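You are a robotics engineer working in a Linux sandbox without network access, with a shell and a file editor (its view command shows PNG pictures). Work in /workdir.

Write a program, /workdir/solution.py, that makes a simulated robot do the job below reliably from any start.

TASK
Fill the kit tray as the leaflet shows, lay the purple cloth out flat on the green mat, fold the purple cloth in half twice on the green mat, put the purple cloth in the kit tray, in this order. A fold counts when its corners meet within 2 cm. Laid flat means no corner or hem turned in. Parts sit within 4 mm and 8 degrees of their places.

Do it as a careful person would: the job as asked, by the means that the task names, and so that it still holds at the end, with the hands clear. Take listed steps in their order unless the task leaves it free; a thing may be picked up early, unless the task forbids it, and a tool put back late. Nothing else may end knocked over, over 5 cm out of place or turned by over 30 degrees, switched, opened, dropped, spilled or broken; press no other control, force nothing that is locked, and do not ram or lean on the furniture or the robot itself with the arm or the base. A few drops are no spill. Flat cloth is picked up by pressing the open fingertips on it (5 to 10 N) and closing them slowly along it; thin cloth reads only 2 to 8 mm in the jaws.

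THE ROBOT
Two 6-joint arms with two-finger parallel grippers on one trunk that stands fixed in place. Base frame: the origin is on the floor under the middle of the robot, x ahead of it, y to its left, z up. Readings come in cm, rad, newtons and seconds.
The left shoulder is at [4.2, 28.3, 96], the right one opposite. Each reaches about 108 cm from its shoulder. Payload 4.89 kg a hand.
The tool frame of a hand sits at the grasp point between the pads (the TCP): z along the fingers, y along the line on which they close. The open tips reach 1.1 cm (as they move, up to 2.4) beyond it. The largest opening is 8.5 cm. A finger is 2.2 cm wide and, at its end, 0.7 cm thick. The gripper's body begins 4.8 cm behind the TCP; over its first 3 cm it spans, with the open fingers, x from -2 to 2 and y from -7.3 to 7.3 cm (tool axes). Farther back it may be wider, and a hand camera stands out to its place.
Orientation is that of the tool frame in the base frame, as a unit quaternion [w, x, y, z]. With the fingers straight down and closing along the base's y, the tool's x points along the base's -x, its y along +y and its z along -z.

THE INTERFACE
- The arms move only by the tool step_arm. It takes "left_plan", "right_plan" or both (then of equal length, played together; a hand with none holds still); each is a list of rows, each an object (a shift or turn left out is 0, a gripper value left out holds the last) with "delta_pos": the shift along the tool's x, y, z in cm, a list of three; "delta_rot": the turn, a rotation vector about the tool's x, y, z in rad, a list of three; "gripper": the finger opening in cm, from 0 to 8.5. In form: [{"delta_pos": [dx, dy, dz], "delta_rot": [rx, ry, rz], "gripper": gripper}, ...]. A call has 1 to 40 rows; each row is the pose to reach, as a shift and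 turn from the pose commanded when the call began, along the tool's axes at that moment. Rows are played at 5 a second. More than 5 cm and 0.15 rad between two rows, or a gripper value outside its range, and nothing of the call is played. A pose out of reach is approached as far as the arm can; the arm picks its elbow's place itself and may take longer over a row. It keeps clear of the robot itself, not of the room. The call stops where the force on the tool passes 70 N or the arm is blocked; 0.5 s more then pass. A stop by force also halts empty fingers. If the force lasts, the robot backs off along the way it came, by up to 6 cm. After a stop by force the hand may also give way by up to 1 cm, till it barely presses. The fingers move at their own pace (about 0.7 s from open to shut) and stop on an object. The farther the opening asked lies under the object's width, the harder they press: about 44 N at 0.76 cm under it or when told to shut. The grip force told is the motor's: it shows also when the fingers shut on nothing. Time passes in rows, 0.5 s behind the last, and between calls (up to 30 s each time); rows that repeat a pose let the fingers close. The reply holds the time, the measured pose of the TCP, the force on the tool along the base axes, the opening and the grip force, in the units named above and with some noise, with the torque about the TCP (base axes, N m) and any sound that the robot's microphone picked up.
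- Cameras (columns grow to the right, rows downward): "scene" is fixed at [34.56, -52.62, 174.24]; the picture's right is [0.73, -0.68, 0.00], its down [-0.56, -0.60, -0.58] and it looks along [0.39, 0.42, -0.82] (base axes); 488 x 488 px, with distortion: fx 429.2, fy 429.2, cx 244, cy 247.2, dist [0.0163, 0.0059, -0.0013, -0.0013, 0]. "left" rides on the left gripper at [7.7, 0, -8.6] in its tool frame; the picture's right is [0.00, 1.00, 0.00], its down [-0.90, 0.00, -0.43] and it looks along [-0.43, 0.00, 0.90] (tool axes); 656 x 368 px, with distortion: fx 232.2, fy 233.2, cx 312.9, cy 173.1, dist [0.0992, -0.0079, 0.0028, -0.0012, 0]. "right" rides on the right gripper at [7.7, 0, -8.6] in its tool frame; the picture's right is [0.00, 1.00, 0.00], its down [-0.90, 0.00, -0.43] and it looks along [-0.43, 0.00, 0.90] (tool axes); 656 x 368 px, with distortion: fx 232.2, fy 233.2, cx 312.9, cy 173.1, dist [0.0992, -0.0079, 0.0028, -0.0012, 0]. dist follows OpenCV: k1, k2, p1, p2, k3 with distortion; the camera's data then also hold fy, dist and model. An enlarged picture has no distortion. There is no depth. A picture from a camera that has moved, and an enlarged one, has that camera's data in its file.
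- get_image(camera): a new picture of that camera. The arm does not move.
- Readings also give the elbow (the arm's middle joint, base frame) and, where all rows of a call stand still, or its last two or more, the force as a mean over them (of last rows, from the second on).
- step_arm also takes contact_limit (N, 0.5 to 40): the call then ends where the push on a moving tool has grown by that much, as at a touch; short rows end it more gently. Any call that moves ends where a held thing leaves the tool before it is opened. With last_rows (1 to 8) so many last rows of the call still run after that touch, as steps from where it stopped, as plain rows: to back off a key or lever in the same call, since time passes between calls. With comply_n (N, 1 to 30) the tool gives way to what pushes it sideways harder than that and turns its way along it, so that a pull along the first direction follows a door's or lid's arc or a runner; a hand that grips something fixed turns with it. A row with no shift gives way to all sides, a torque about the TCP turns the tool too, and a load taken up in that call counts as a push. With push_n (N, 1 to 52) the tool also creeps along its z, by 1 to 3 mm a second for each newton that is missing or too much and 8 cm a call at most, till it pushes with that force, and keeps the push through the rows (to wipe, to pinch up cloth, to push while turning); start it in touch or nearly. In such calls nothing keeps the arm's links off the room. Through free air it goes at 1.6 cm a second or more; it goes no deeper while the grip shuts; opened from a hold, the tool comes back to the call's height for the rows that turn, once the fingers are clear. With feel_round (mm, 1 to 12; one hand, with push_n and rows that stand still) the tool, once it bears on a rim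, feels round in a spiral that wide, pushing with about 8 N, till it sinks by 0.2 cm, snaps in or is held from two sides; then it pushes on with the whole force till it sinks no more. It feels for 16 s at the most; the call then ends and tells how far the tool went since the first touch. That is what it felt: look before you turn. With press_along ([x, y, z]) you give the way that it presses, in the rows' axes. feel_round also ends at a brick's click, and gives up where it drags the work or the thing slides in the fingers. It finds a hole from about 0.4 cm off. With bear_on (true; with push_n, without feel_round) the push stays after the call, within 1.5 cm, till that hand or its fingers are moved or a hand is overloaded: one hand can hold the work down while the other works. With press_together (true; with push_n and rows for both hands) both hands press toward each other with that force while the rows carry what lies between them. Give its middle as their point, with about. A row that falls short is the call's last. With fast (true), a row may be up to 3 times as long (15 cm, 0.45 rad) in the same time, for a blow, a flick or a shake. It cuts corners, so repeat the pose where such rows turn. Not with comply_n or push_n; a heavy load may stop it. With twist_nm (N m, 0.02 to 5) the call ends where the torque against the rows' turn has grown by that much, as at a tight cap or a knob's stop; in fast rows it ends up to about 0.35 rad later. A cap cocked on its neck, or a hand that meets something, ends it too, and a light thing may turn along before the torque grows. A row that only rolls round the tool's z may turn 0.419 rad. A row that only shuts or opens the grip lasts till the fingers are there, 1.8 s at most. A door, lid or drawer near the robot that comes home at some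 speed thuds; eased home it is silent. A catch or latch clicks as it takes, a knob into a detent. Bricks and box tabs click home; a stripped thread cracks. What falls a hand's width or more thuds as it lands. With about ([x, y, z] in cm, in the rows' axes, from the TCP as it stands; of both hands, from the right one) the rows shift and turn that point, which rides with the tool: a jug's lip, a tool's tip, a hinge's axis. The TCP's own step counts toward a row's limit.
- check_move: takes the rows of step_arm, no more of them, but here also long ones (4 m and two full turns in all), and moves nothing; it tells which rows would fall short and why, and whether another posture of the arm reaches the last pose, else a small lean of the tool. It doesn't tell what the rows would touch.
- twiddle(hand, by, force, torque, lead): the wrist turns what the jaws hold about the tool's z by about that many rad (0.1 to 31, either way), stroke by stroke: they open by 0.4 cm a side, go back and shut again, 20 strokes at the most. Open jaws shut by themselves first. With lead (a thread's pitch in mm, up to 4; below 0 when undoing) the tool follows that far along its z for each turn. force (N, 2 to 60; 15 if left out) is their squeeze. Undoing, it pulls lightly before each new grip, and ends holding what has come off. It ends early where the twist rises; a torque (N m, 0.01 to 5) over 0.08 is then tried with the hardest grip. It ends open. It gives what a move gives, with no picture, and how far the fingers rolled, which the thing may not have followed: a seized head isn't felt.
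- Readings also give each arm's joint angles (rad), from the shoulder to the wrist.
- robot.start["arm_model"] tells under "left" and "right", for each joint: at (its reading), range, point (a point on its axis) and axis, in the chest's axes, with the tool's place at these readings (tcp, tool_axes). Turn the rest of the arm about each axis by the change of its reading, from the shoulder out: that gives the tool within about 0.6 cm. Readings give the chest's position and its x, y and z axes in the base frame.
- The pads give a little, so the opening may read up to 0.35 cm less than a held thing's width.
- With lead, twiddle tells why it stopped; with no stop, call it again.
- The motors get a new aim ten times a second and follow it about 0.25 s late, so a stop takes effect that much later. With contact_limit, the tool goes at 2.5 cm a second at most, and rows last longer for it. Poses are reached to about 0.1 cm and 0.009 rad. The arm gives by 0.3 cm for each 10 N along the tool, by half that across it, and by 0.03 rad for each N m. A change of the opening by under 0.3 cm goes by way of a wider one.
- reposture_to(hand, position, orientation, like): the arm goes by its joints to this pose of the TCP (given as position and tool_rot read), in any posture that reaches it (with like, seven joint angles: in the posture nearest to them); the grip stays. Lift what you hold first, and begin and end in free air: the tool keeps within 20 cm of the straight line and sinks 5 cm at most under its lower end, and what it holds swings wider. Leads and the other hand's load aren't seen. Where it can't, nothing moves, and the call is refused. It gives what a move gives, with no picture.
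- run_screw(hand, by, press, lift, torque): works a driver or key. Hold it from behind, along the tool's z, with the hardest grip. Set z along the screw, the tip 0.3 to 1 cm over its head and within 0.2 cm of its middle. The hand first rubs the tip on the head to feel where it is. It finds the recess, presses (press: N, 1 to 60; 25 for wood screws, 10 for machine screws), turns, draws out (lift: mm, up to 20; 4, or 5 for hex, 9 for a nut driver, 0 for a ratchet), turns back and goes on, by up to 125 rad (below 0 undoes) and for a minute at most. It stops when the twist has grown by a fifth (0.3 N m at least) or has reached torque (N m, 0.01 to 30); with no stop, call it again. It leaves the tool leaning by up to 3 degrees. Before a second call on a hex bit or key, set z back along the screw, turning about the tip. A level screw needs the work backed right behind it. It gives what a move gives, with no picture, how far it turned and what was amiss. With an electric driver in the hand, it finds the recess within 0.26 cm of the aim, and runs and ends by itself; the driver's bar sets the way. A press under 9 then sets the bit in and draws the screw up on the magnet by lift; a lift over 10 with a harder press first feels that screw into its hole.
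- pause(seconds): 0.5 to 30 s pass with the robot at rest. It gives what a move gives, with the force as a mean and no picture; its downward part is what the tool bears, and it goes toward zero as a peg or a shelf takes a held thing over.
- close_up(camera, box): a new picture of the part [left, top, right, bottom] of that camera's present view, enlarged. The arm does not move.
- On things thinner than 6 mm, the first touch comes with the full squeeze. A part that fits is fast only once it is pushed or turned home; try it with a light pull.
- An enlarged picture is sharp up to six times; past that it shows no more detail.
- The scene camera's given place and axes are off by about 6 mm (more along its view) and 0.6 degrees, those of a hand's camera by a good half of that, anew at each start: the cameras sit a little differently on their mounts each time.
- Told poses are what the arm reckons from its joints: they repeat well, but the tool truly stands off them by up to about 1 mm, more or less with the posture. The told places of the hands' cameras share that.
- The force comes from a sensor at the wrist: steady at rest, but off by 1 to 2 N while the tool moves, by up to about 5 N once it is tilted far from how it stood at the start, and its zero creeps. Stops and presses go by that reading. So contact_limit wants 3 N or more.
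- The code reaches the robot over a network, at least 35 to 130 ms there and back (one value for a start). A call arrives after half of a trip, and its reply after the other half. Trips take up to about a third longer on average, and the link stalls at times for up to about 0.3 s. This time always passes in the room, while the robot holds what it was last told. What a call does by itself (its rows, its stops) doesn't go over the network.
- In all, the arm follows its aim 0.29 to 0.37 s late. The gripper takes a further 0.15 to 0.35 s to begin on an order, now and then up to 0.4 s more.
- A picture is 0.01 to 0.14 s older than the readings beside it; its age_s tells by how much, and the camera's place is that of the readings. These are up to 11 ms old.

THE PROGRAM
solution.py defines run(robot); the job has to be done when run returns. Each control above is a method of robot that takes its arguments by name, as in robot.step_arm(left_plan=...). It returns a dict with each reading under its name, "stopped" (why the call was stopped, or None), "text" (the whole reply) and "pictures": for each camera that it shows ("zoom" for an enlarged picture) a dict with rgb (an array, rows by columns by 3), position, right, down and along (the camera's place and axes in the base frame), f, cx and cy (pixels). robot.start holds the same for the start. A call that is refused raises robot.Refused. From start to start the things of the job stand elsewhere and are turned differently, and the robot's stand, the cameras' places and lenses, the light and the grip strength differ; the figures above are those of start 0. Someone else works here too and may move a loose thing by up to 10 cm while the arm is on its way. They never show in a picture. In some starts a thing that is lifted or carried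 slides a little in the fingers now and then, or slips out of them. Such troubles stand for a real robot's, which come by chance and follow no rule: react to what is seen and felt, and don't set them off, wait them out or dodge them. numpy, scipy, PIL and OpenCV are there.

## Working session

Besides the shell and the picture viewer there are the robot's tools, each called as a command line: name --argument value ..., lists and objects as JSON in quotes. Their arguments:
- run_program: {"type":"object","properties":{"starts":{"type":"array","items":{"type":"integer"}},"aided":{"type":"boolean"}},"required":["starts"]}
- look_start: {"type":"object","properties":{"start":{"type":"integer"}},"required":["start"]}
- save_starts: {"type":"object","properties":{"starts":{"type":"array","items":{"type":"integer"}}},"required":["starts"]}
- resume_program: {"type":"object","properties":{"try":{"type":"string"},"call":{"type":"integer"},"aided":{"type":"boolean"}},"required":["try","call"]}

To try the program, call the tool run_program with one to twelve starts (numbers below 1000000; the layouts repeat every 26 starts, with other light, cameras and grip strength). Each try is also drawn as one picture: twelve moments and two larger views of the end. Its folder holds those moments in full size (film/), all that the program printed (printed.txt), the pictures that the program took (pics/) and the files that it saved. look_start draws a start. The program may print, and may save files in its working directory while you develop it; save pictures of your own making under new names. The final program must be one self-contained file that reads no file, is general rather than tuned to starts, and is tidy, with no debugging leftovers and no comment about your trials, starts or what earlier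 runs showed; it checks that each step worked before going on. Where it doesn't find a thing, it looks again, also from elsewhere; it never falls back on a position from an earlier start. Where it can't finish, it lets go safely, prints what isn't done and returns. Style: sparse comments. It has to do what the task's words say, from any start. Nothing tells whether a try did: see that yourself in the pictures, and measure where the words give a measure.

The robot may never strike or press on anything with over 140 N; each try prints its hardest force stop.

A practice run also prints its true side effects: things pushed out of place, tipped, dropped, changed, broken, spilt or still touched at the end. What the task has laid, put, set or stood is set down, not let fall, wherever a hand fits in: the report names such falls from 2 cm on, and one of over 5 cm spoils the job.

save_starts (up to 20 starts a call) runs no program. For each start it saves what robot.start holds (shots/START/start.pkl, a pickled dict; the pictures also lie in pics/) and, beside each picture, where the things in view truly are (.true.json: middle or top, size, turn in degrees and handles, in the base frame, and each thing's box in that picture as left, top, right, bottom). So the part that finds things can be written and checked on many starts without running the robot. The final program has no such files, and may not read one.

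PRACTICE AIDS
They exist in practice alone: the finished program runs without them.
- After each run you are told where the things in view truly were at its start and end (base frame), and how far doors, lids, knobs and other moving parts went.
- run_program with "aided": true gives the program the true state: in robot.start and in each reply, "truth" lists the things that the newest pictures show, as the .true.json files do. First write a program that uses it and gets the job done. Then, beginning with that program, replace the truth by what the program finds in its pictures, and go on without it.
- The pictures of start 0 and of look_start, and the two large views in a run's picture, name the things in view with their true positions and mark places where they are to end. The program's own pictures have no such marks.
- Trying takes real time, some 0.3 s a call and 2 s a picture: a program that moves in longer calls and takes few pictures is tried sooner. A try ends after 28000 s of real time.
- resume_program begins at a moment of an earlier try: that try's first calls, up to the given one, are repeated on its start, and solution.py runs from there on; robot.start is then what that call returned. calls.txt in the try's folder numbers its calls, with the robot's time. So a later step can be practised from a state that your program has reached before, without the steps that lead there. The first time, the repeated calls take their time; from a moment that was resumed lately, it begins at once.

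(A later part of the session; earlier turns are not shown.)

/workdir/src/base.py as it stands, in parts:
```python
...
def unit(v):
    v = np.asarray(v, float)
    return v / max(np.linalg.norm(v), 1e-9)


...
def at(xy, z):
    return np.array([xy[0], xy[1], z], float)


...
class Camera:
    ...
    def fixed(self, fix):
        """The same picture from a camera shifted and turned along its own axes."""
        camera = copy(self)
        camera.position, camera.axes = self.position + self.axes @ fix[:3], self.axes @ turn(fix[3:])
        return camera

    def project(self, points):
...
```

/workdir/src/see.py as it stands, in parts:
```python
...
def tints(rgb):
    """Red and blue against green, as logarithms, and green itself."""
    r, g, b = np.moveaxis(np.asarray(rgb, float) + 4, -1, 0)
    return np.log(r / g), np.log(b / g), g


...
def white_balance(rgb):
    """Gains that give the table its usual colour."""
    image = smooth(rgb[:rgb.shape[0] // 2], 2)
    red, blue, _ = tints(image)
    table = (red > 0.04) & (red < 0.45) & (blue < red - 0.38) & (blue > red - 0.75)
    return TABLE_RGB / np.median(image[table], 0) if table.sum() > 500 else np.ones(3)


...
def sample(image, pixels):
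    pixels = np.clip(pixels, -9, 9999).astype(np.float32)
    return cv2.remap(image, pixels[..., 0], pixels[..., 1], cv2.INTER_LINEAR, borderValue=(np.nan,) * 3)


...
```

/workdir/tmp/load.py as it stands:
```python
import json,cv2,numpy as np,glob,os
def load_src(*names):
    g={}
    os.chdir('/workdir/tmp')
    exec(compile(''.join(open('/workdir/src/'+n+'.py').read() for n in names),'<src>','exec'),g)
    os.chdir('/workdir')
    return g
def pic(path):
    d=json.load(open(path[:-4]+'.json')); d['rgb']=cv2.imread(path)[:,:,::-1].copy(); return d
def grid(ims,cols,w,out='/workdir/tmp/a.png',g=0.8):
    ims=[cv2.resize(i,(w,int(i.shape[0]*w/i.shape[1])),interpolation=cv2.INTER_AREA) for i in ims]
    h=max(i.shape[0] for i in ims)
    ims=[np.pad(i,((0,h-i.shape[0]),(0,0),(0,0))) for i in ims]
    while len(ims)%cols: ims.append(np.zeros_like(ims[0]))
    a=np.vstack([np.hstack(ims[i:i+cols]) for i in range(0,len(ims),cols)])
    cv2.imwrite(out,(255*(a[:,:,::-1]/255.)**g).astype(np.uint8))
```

```bash
cd /workdir; ls runs | tail -30; python3 tmp/t11.py
```

```text
016_start50
017_start50
018_start50
019_start50
020_start50
021_start50
022_start50
023_start50
024_start50
025_start50
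026_start0
027_start0
027_start10
027_start12
027_start17
027_start19
027_start24
027_start25
027_start7
028_start50
029_start50
030_start1
030_start14
030_start22
030_start3
030_start9
031_start9
032_start14
032_start21
032_start5
runs/030_start1 [1.07 1.08 1.08]
  tray 0.85 [ 0.  -0.1] [0.03 0.02] 0.99 0.1
  block 0.97 [ 0.6 -0.3] [0.03 0.03] 0.92 0.3
   blue None 3.6 [ 2.58 -0.07] [ 2.3  -0.26] 0.4
   green (1.4, array([ 0.53, -0.51])) 5.9 [0.18 0.05] [-0.01  0.08] 0.94
   yellow (9.3, array([ 0.41, -0.42])) 4.4 [0.36 0.01] [0.1  0.06] 0.96
   red (8.4, array([ 0.32, -0.44])) 4.2 [0.27 0.04] [0.13 0.06] 1.0
runs/030_start14 [1.41 1.5  1.57]
  tray 0.87 [0.4 0. ] [ 0.03 -0.02] 0.99 0.2
  block 0.77 [-1.  -0.4] [ 0.03 -0.09] 0.96 0.3
   blue (1.4, array([ 0.88, -1.47])) 3.2 [ 2.73 -0.49] [ 2.28 -0.19] 0.51
   green (3.4, array([ 0.54, -0.66])) 4.2 [ 0.59 -0.16] [ 0.19 -0.06] 0.94
   yellow (6.0, array([ 0.24, -0.55])) 4.5 [ 0.28 -0.07] [ 0.1  -0.07] 0.95
   red None 5.8 [ 0.28 -0.08] [ 0.12 -0.06] 0.98
runs/030_start22 [1.01 1.07 1.17]
  tray 0.86 [-0.1  0.5] [-0.1   0.05] 0.91 0.2
  block 0.8 [-1.   0.4] [-0.08  0.05] 0.98 0.2
   blue (0.4, array([ 1.04, -1.39])) 3.2 [2.58 0.62] [1.98 0.06] 0.43
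   green (3.6, array([ 0.3 , -0.63])) 4.1 [ 0.75 -0.12] [ 0.9  -0.31] 0.54
   yellow (4.6, array([ 0.18, -0.33])) 4.3 [ 0.22 -0.01] [-0.03  0.08] 0.93
   red (7.7, array([ 0.31, -0.44])) 3.6 [ 0.22 -0.02] [0.02 0.02] 1.0
runs/030_start3 [1.05 1.09 1.15]
  tray 0.87 [ 0.7 -0.1] [0.11 0.04] 0.97 -0.5
  block 0.98 [ 0.6 -0.4] [ 0.08 -0.03] 0.93 -0.1
   blue (2.2, array([ 0.92, -0.81])) 3.6 [ 2.76 -0.69] [ 2.49 -0.88] 0.42
   green (0.2, array([ 0.97, -1.96])) 3.3 [ 1.01 -0.11] [1.13 0.19] 0.53
   yellow (3.2, array([ 0.24, -0.42])) 4.2 [ 0.36 -0.06] [ 0.16 -0.01] 0.94
   red (1.8, array([ 0.18, -1.12])) 3.2 [0.48 0.02] [ 0.2  -0.06] 0.98
runs/030_start9 [1.39 1.4  1.45]
  tray 0.81 [0. 0.] [0.05 0.03] 0.99 0.3
  block 0.31 [-22.1 -27.7] [-22.1 -27.7] 0.0 -158.2
   blue (1.9, array([ 0.56, -0.77])) 3.6 [ 2.41 -0.92] [ 2.13 -1.01] 0.44
   green (2.4, array([ 0.54, -0.57])) 4.6 [0.35 0.02] [0.09 0.09] 0.93
   yellow (5.8, array([ 0.54, -0.38])) 4.5 [0.25 0.08] [0.1  0.07] 0.94
   red (6.4, array([ 0.25, -0.6 ])) 3.8 [0.17 0.02] [ 0.04 -0.  ] 0.98
```

```bash
cd /workdir; python3 - <<'E'
import sys; sys.path.insert(0,'tmp')
from load import *
ims=[]
for d in sorted(glob.glob('runs/030*')):
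    zs=sorted(glob.glob(d+'/pics/*zoom.png'))
    for f in zs[2:6]:
        ims.append(pic(f)['rgb'])
print([i.shape for i in ims])
ims=[cv2.resize(i,(int(i.shape[1]*300/i.shape[0]),300)) for i in ims]
ims=[np.pad(i,((0,0),(0,max(0,220-i.shape[1])),(0,0)))[:,:220] for i in ims]
grid(ims,7,220)
E
```

```text
[(373, 656, 3), (373, 656, 3), (373, 656, 3), (373, 656, 3), (373, 656, 3), (373, 656, 3), (373, 656, 3), (373, 656, 3), (373, 656, 3), (373, 656, 3), (373, 656, 3), (373, 656, 3), (373, 656, 3), (373, 656, 3), (373, 656, 3), (373, 656, 3), (373, 656, 3), (373, 656, 3), (373, 656, 3), (373, 656, 3)]
```

View /workdir/tmp/a.png

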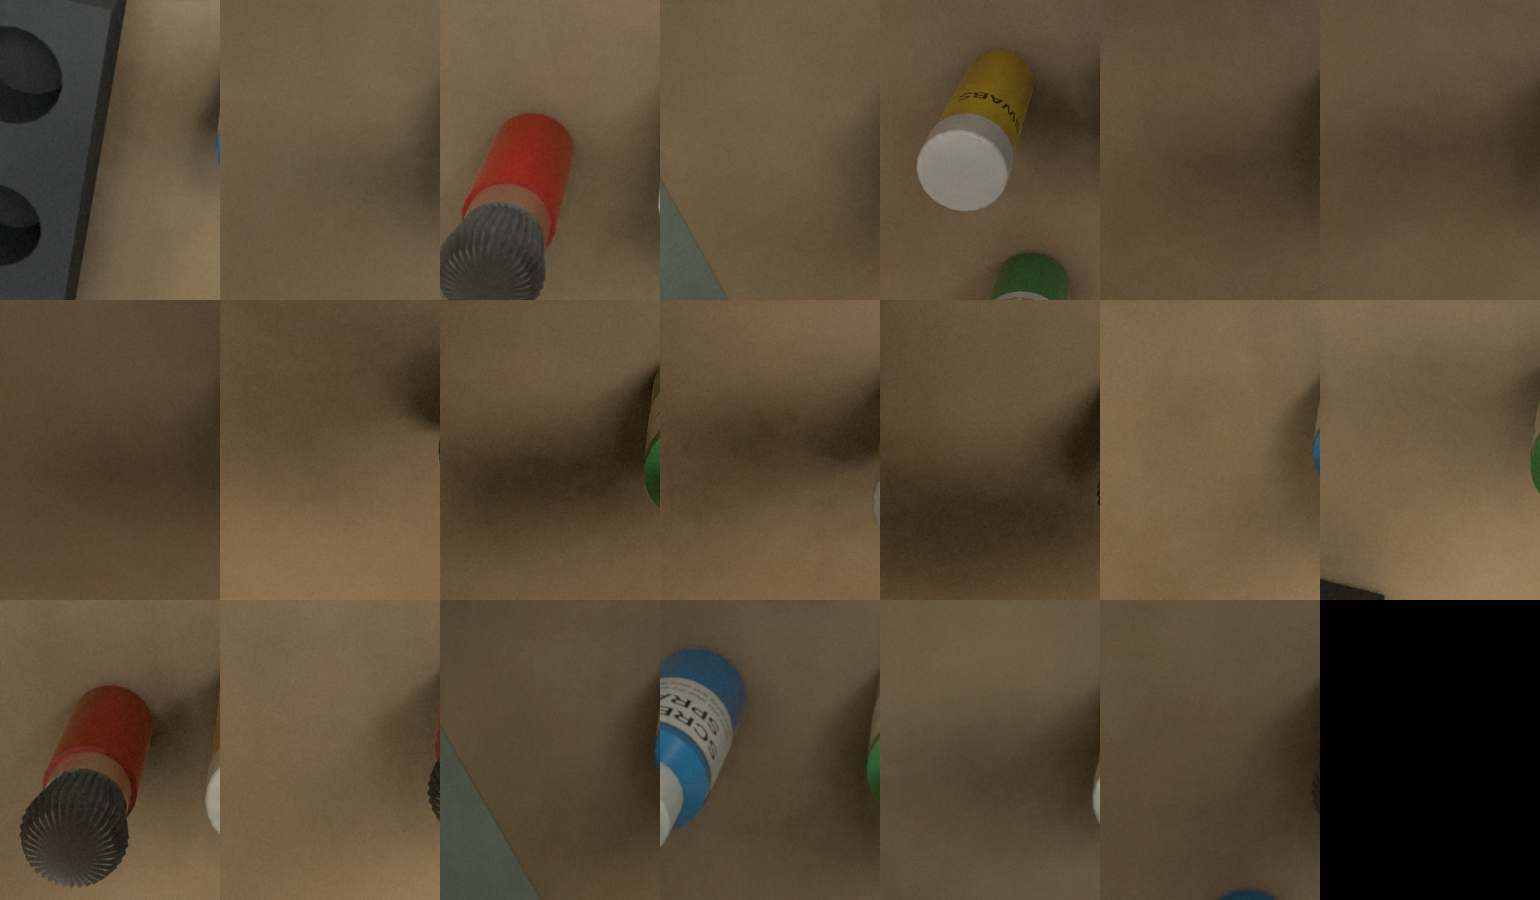

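```bash
cd /workdir; cat > tmp/t12.py <<'E'
import sys,pickle,time; sys.path.insert(0,'/workdir/tmp')
from load import *
g=load_src('base','dbg','see','find','cloth_see','cloth_act'); globals().update(g)
np.set_printoptions(precision=2,suppress=True,linewidth=200)
FIX=pickle.load(open('tmp/fix.pkl','rb'))
ims=[]
for d in sorted(glob.glob('runs/030*')):
    T=json.load(open(d+'/things.json')); m=np.array(T['green mat_top']['top'])
    p=pic(sorted(glob.glob(d+'/pics/*.png'))[4]); gains=white_balance(p['rgb'])
    zs=sorted(glob.glob(d+'/pics/*zoom.png')); names=[n for n in T if n not in ('purple cloth','green mat_top','kit tray_top')]
    for n,f in zip(names,zs):
        k=n.split()[0]
        if k not in PARTS: continue
        z=Camera(pic(f),gains).fixed(FIX[d]['right']); c=np.array(T[n]['centre'])[:2]
        w=unit(z.position[:2]-c)
        pts=np.array([at(c+PARTS[k].radius*w,74+h) for h in (0.3,0.8,1.5,2.2,3,4,5,5.7)])
        col=sample(z.image,z.project(pts)[None])[0]
        r,b,gg=tints(col)
        if k in('blue','green'): print(d[-7:],k,r,b,gg.round())
        ims.append(np.clip(z.rgb[:,178:478],0,255))
    # mat and tray front
    z=Camera(p,gains).fixed(FIX[d]['right'])
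    print('  mat',np.array(tints(sample(z.image,z.project(m+np.array([[5,5,0],[10,10,0]]))[None])[0])).T)
grid(ims,7,220)
E
python3 tmp/t12.py
```

```text
_start1 blue [-0.23 -0.39 -0.46 -0.51  0.02  0.03  0.02 -0.02] [ 0.13  0.21  0.24  0.23 -0.11 -0.13 -0.11 -0.08] [ 87.  92.  94.  99. 178. 158. 173. 186.]
_start1 green [-0.37 -0.53 -0.56 -0.6   0.02  0.03  0.04 -0.01] [-0.65 -0.67 -0.68 -0.7  -0.1  -0.1  -0.1  -0.14] [ 77.  85.  88.  93. 147. 159. 144. 150.]
  mat [[ -0.46  -0.27 107.35]
 [ -0.44  -0.24 102.77]]
start14 blue [ 0.12 -0.29 -0.32 -0.36 -0.15  0.04  0.03  0.04] [-0.2   0.17  0.22  0.21  0.1  -0.11 -0.12 -0.11] [ 82.  59.  62.  65.  76. 126. 126. 124.]
start14 green [ 0.11 -0.16 -0.31 -0.39 -0.42  0.05  0.2   0.03] [-0.29 -0.64 -0.82 -0.72 -0.69 -0.15 -0.4  -0.1 ] [ 79.  62.  62.  67.  71.  89.  38. 113.]
  mat [[ -0.45  -0.27 115.9 ]
 [ -0.42  -0.25 112.85]]
start22 blue [-0.08 -0.13 -0.15 -0.24  0.09  0.1   0.11  0.07] [ 0.03  0.08  0.09  0.1  -0.19 -0.18 -0.22 -0.14] [30. 33. 34. 35. 58. 57. 56. 49.]
start22 green [-0.28 -0.29 -0.35 -0.35  0.08  0.04  0.05 -0.11] [-0.65 -0.69 -0.72 -0.66 -0.18 -0.13 -0.11 -0.34] [ 61.  58.  61.  64.  77. 103. 101.  76.]
  mat [[ -0.42  -0.29 125.64]
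 [ -0.41  -0.27 124.19]]
_start3 blue [ 0.15  0.14 -0.28 -0.37 -0.39  0.07  0.04  0.09] [-0.25 -0.22  0.15  0.18  0.19 -0.17 -0.14 -0.15] [ 86.  76.  62.  67.  68. 127. 133.  93.]
_start3 green [ 0.14 -0.2  -0.3  -0.34 -0.36  0.06  0.04  0.04] [-0.31 -0.64 -0.71 -0.79 -0.78 -0.19 -0.16 -0.16] [ 70.  64.  63.  64.  66.  86.  99. 109.]
  mat [[ -0.42  -0.26 135.21]
 [ -0.42  -0.26 132.75]]
_start9 blue [-0.14 -0.47 -0.47 -0.52  0.03  0.02  0.02 -0.01] [ 0.12  0.27  0.29  0.29 -0.08 -0.09 -0.08 -0.06] [ 64.  62.  65.  66. 126. 132. 137. 119.]
_start9 green [ 0.01 -0.39 -0.43 -0.51  0.01  0.02  0.02  0.03] [-0.37 -0.66 -0.65 -0.72 -0.11 -0.11 -0.11 -0.1 ] [ 81.  82.  88.  89. 138. 151. 136. 158.]
  mat [[ -0.48  -0.28 123.66]
 [ -0.46  -0.28 119.09]]
```

View /workdir/tmp/a.png

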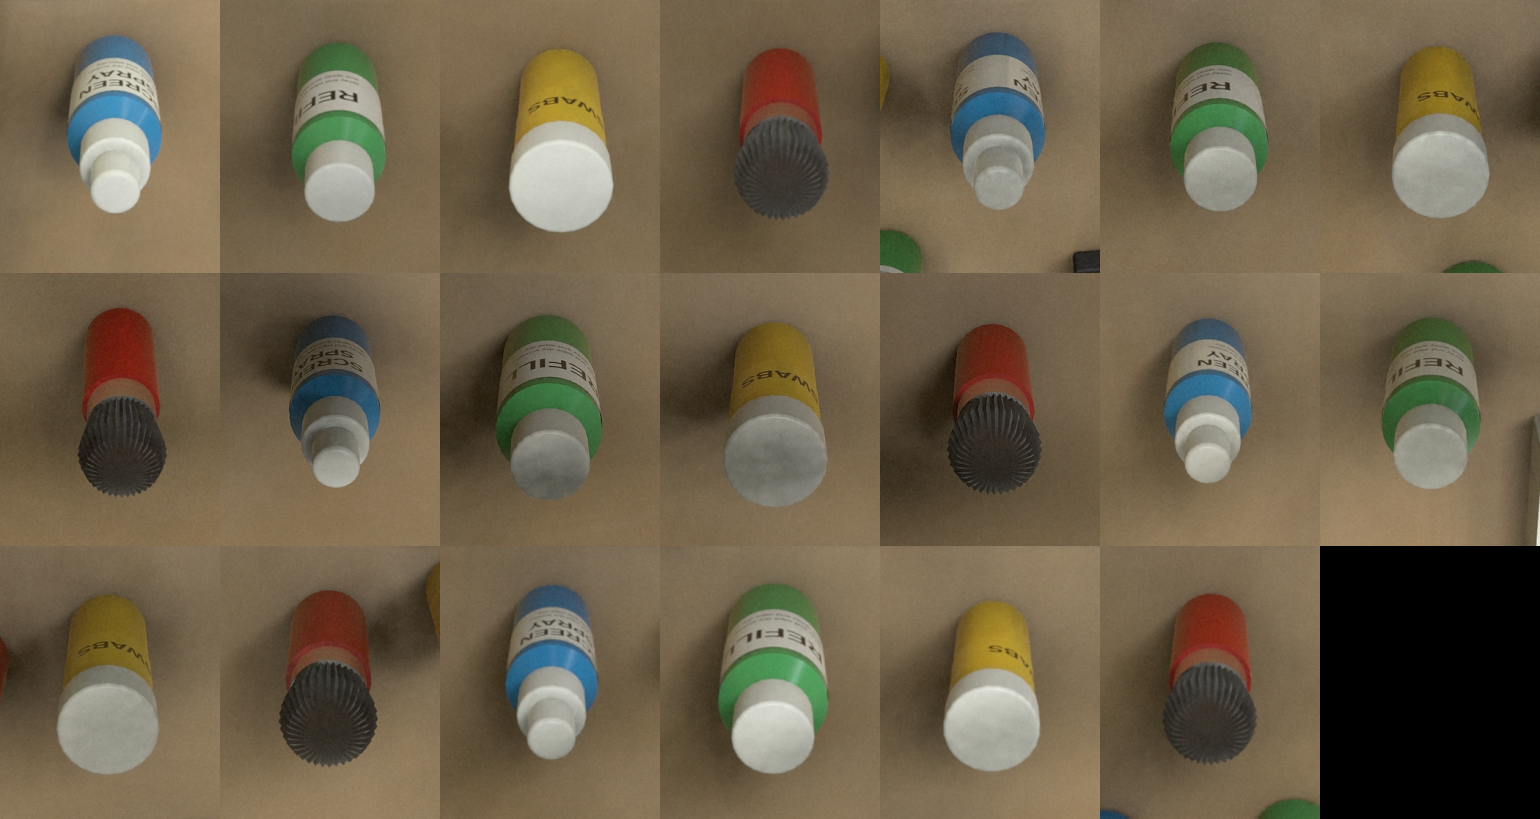

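```bash
cd /workdir; cat > tmp/t13.py <<'E'
import sys,pickle,time; sys.path.insert(0,'/workdir/tmp')
from load import *
g=load_src('base','dbg','see','find','cloth_see','cloth_act'); globals().update(g)
np.set_printoptions(precision=2,suppress=True,linewidth=200)
for d in sorted(glob.glob('runs/030*'))[:3]:
    T=json.load(open(d+'/things.json')); m=np.array(T['green mat_top']['top'])
    for f in sorted(glob.glob(d+'/pics/*right.png'))[1:]:
        c=Camera(pic(f))
        pts=m+np.array([[5,5,0],[0,-50,0],[20,-50,0],[-10,-70,0],[10,-70,0],[21,0,0]])
        print(f[-14:],sample(c.image,c.project(pts)[None])[0][:,1].round(), white_balance(c.rgb), c.rgb.mean().round())
d='runs/030_start1'
fs=sorted(glob.glob(d+'/pics/*.png'))
grid([pic(fs[i])['rgb'] for i in (3,4,17,19)],2,656)
E
python3 tmp/t13.py
```

```text
/003_right.png [96. 30. 72. 97. 80. 87.] [1.07 1.08 1.08] 84.0
/024_right.png [101.  23.  91.  nan  nan  91.] [0.97 0.98 0.97] 88.0
/027_right.png [99. 16. 79. nan nan 94.] [1.04 1.04 1.03] 103.0
/030_right.png [87. nan nan nan nan 86.] [1.09 1.1  1.09] 84.0
/032_right.png [85. nan nan nan nan 78.] [1.24 1.26 1.27] 80.0
/035_right.png [87. nan nan nan nan nan] [1.03 1.03 1.05] 92.0
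/037_right.png [75. nan nan nan nan nan] [1.23 1.24 1.24] 83.0
/041_right.png [93. 15. 77. nan nan 83.] [1.21 1.22 1.23] 81.0
/045_right.png [nan 12. 82. 89. 27. nan] [1.03 1.03 1.03] 98.0
/048_right.png [ 91.  35.  59.  76. 100.  28.] [1.18 1.19 1.23] 80.0
/051_right.png [nan nan 68. nan 67. nan] [1.36 1.37 1.38] 80.0
/055_right.png [nan 50. 73. 91. 69. nan] [1.13 1.13 1.13] 68.0
/058_right.png [nan 49. 68. 92. 66. nan] [1.17 1.18 1.2 ] 62.0
/003_right.png [72. 67. 49. 68. 63. 70.] [1.41 1.5  1.57] 59.0
/024_right.png [87. 76. 44. nan nan 83.] [1.15 1.22 1.25] 71.0
/027_right.png [78. 15. 12. nan nan 81.] [1.22 1.3  1.36] 67.0
/030_right.png [64. nan nan nan nan 72.] [1.26 1.34 1.39] 54.0
/032_right.png [81. nan 17. nan nan 74.] [1.32 1.41 1.5 ] 70.0
/035_right.png [13. nan nan nan nan nan] [1.28 1.35 1.37] 68.0
/037_right.png [64. nan nan nan nan nan] [1.3  1.39 1.44] 53.0
/041_right.png [81. 69. 41. nan nan 72.] [1.4  1.49 1.55] 65.0
/044_right.png [nan 77. 51. nan 64. nan] [1.48 1.57 1.64] 65.0
/048_right.png [nan 59. 61. 70. 15. nan] [1.45 1.52 1.55] 65.0
/051_right.png [nan 58. 60. 52. 19. nan] [1.54 1.63 1.68] 60.0
/054_right.png [nan 63. 63. 66. 69. nan] [1.43 1.49 1.5 ] 64.0
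/057_right.png [nan nan 47. nan nan nan] [1.8  1.93 2.06] 44.0
/003_right.png [115.  96.  71.  96. 100. 110.] [1.01 1.07 1.17] 84.0
/024_right.png [101.  87.  71.  nan  nan 104.] [0.98 1.05 1.16] 83.0
/027_right.png [ 93.  89.  75.  nan  nan 108.] [0.94 1.01 1.12] 77.0
/030_right.png [ 84.  nan  nan  nan  nan 102.] [0.9  0.96 1.04] 69.0
/032_right.png [96. nan 62. nan nan 90.] [1.04 1.13 1.27] 86.0
/035_right.png [96. nan nan nan nan nan] [1.14 1.22 1.33] 75.0
/037_right.png [77. nan nan nan nan nan] [0.97 1.05 1.16] 56.0
/041_right.png [107.  72.  65.  nan  nan 105.] [1.09 1.17 1.29] 88.0
/045_right.png [ nan 103.  36.  nan  60.  nan] [1.38 1.47 1.56] 80.0
/048_right.png [99. 84.  6. 79. 80.  3.] [1.19 1.29 1.46] 70.0
/051_right.png [nan 93. 22. 65. 78. nan] [1.03 1.09 1.17] 67.0
/055_right.png [nan 72. 53. 43. 20. nan] [1.12 1.18 1.24] 76.0
/058_right.png [nan nan  0. nan 61. nan] [1.11 1.17 1.22] 68.0
```

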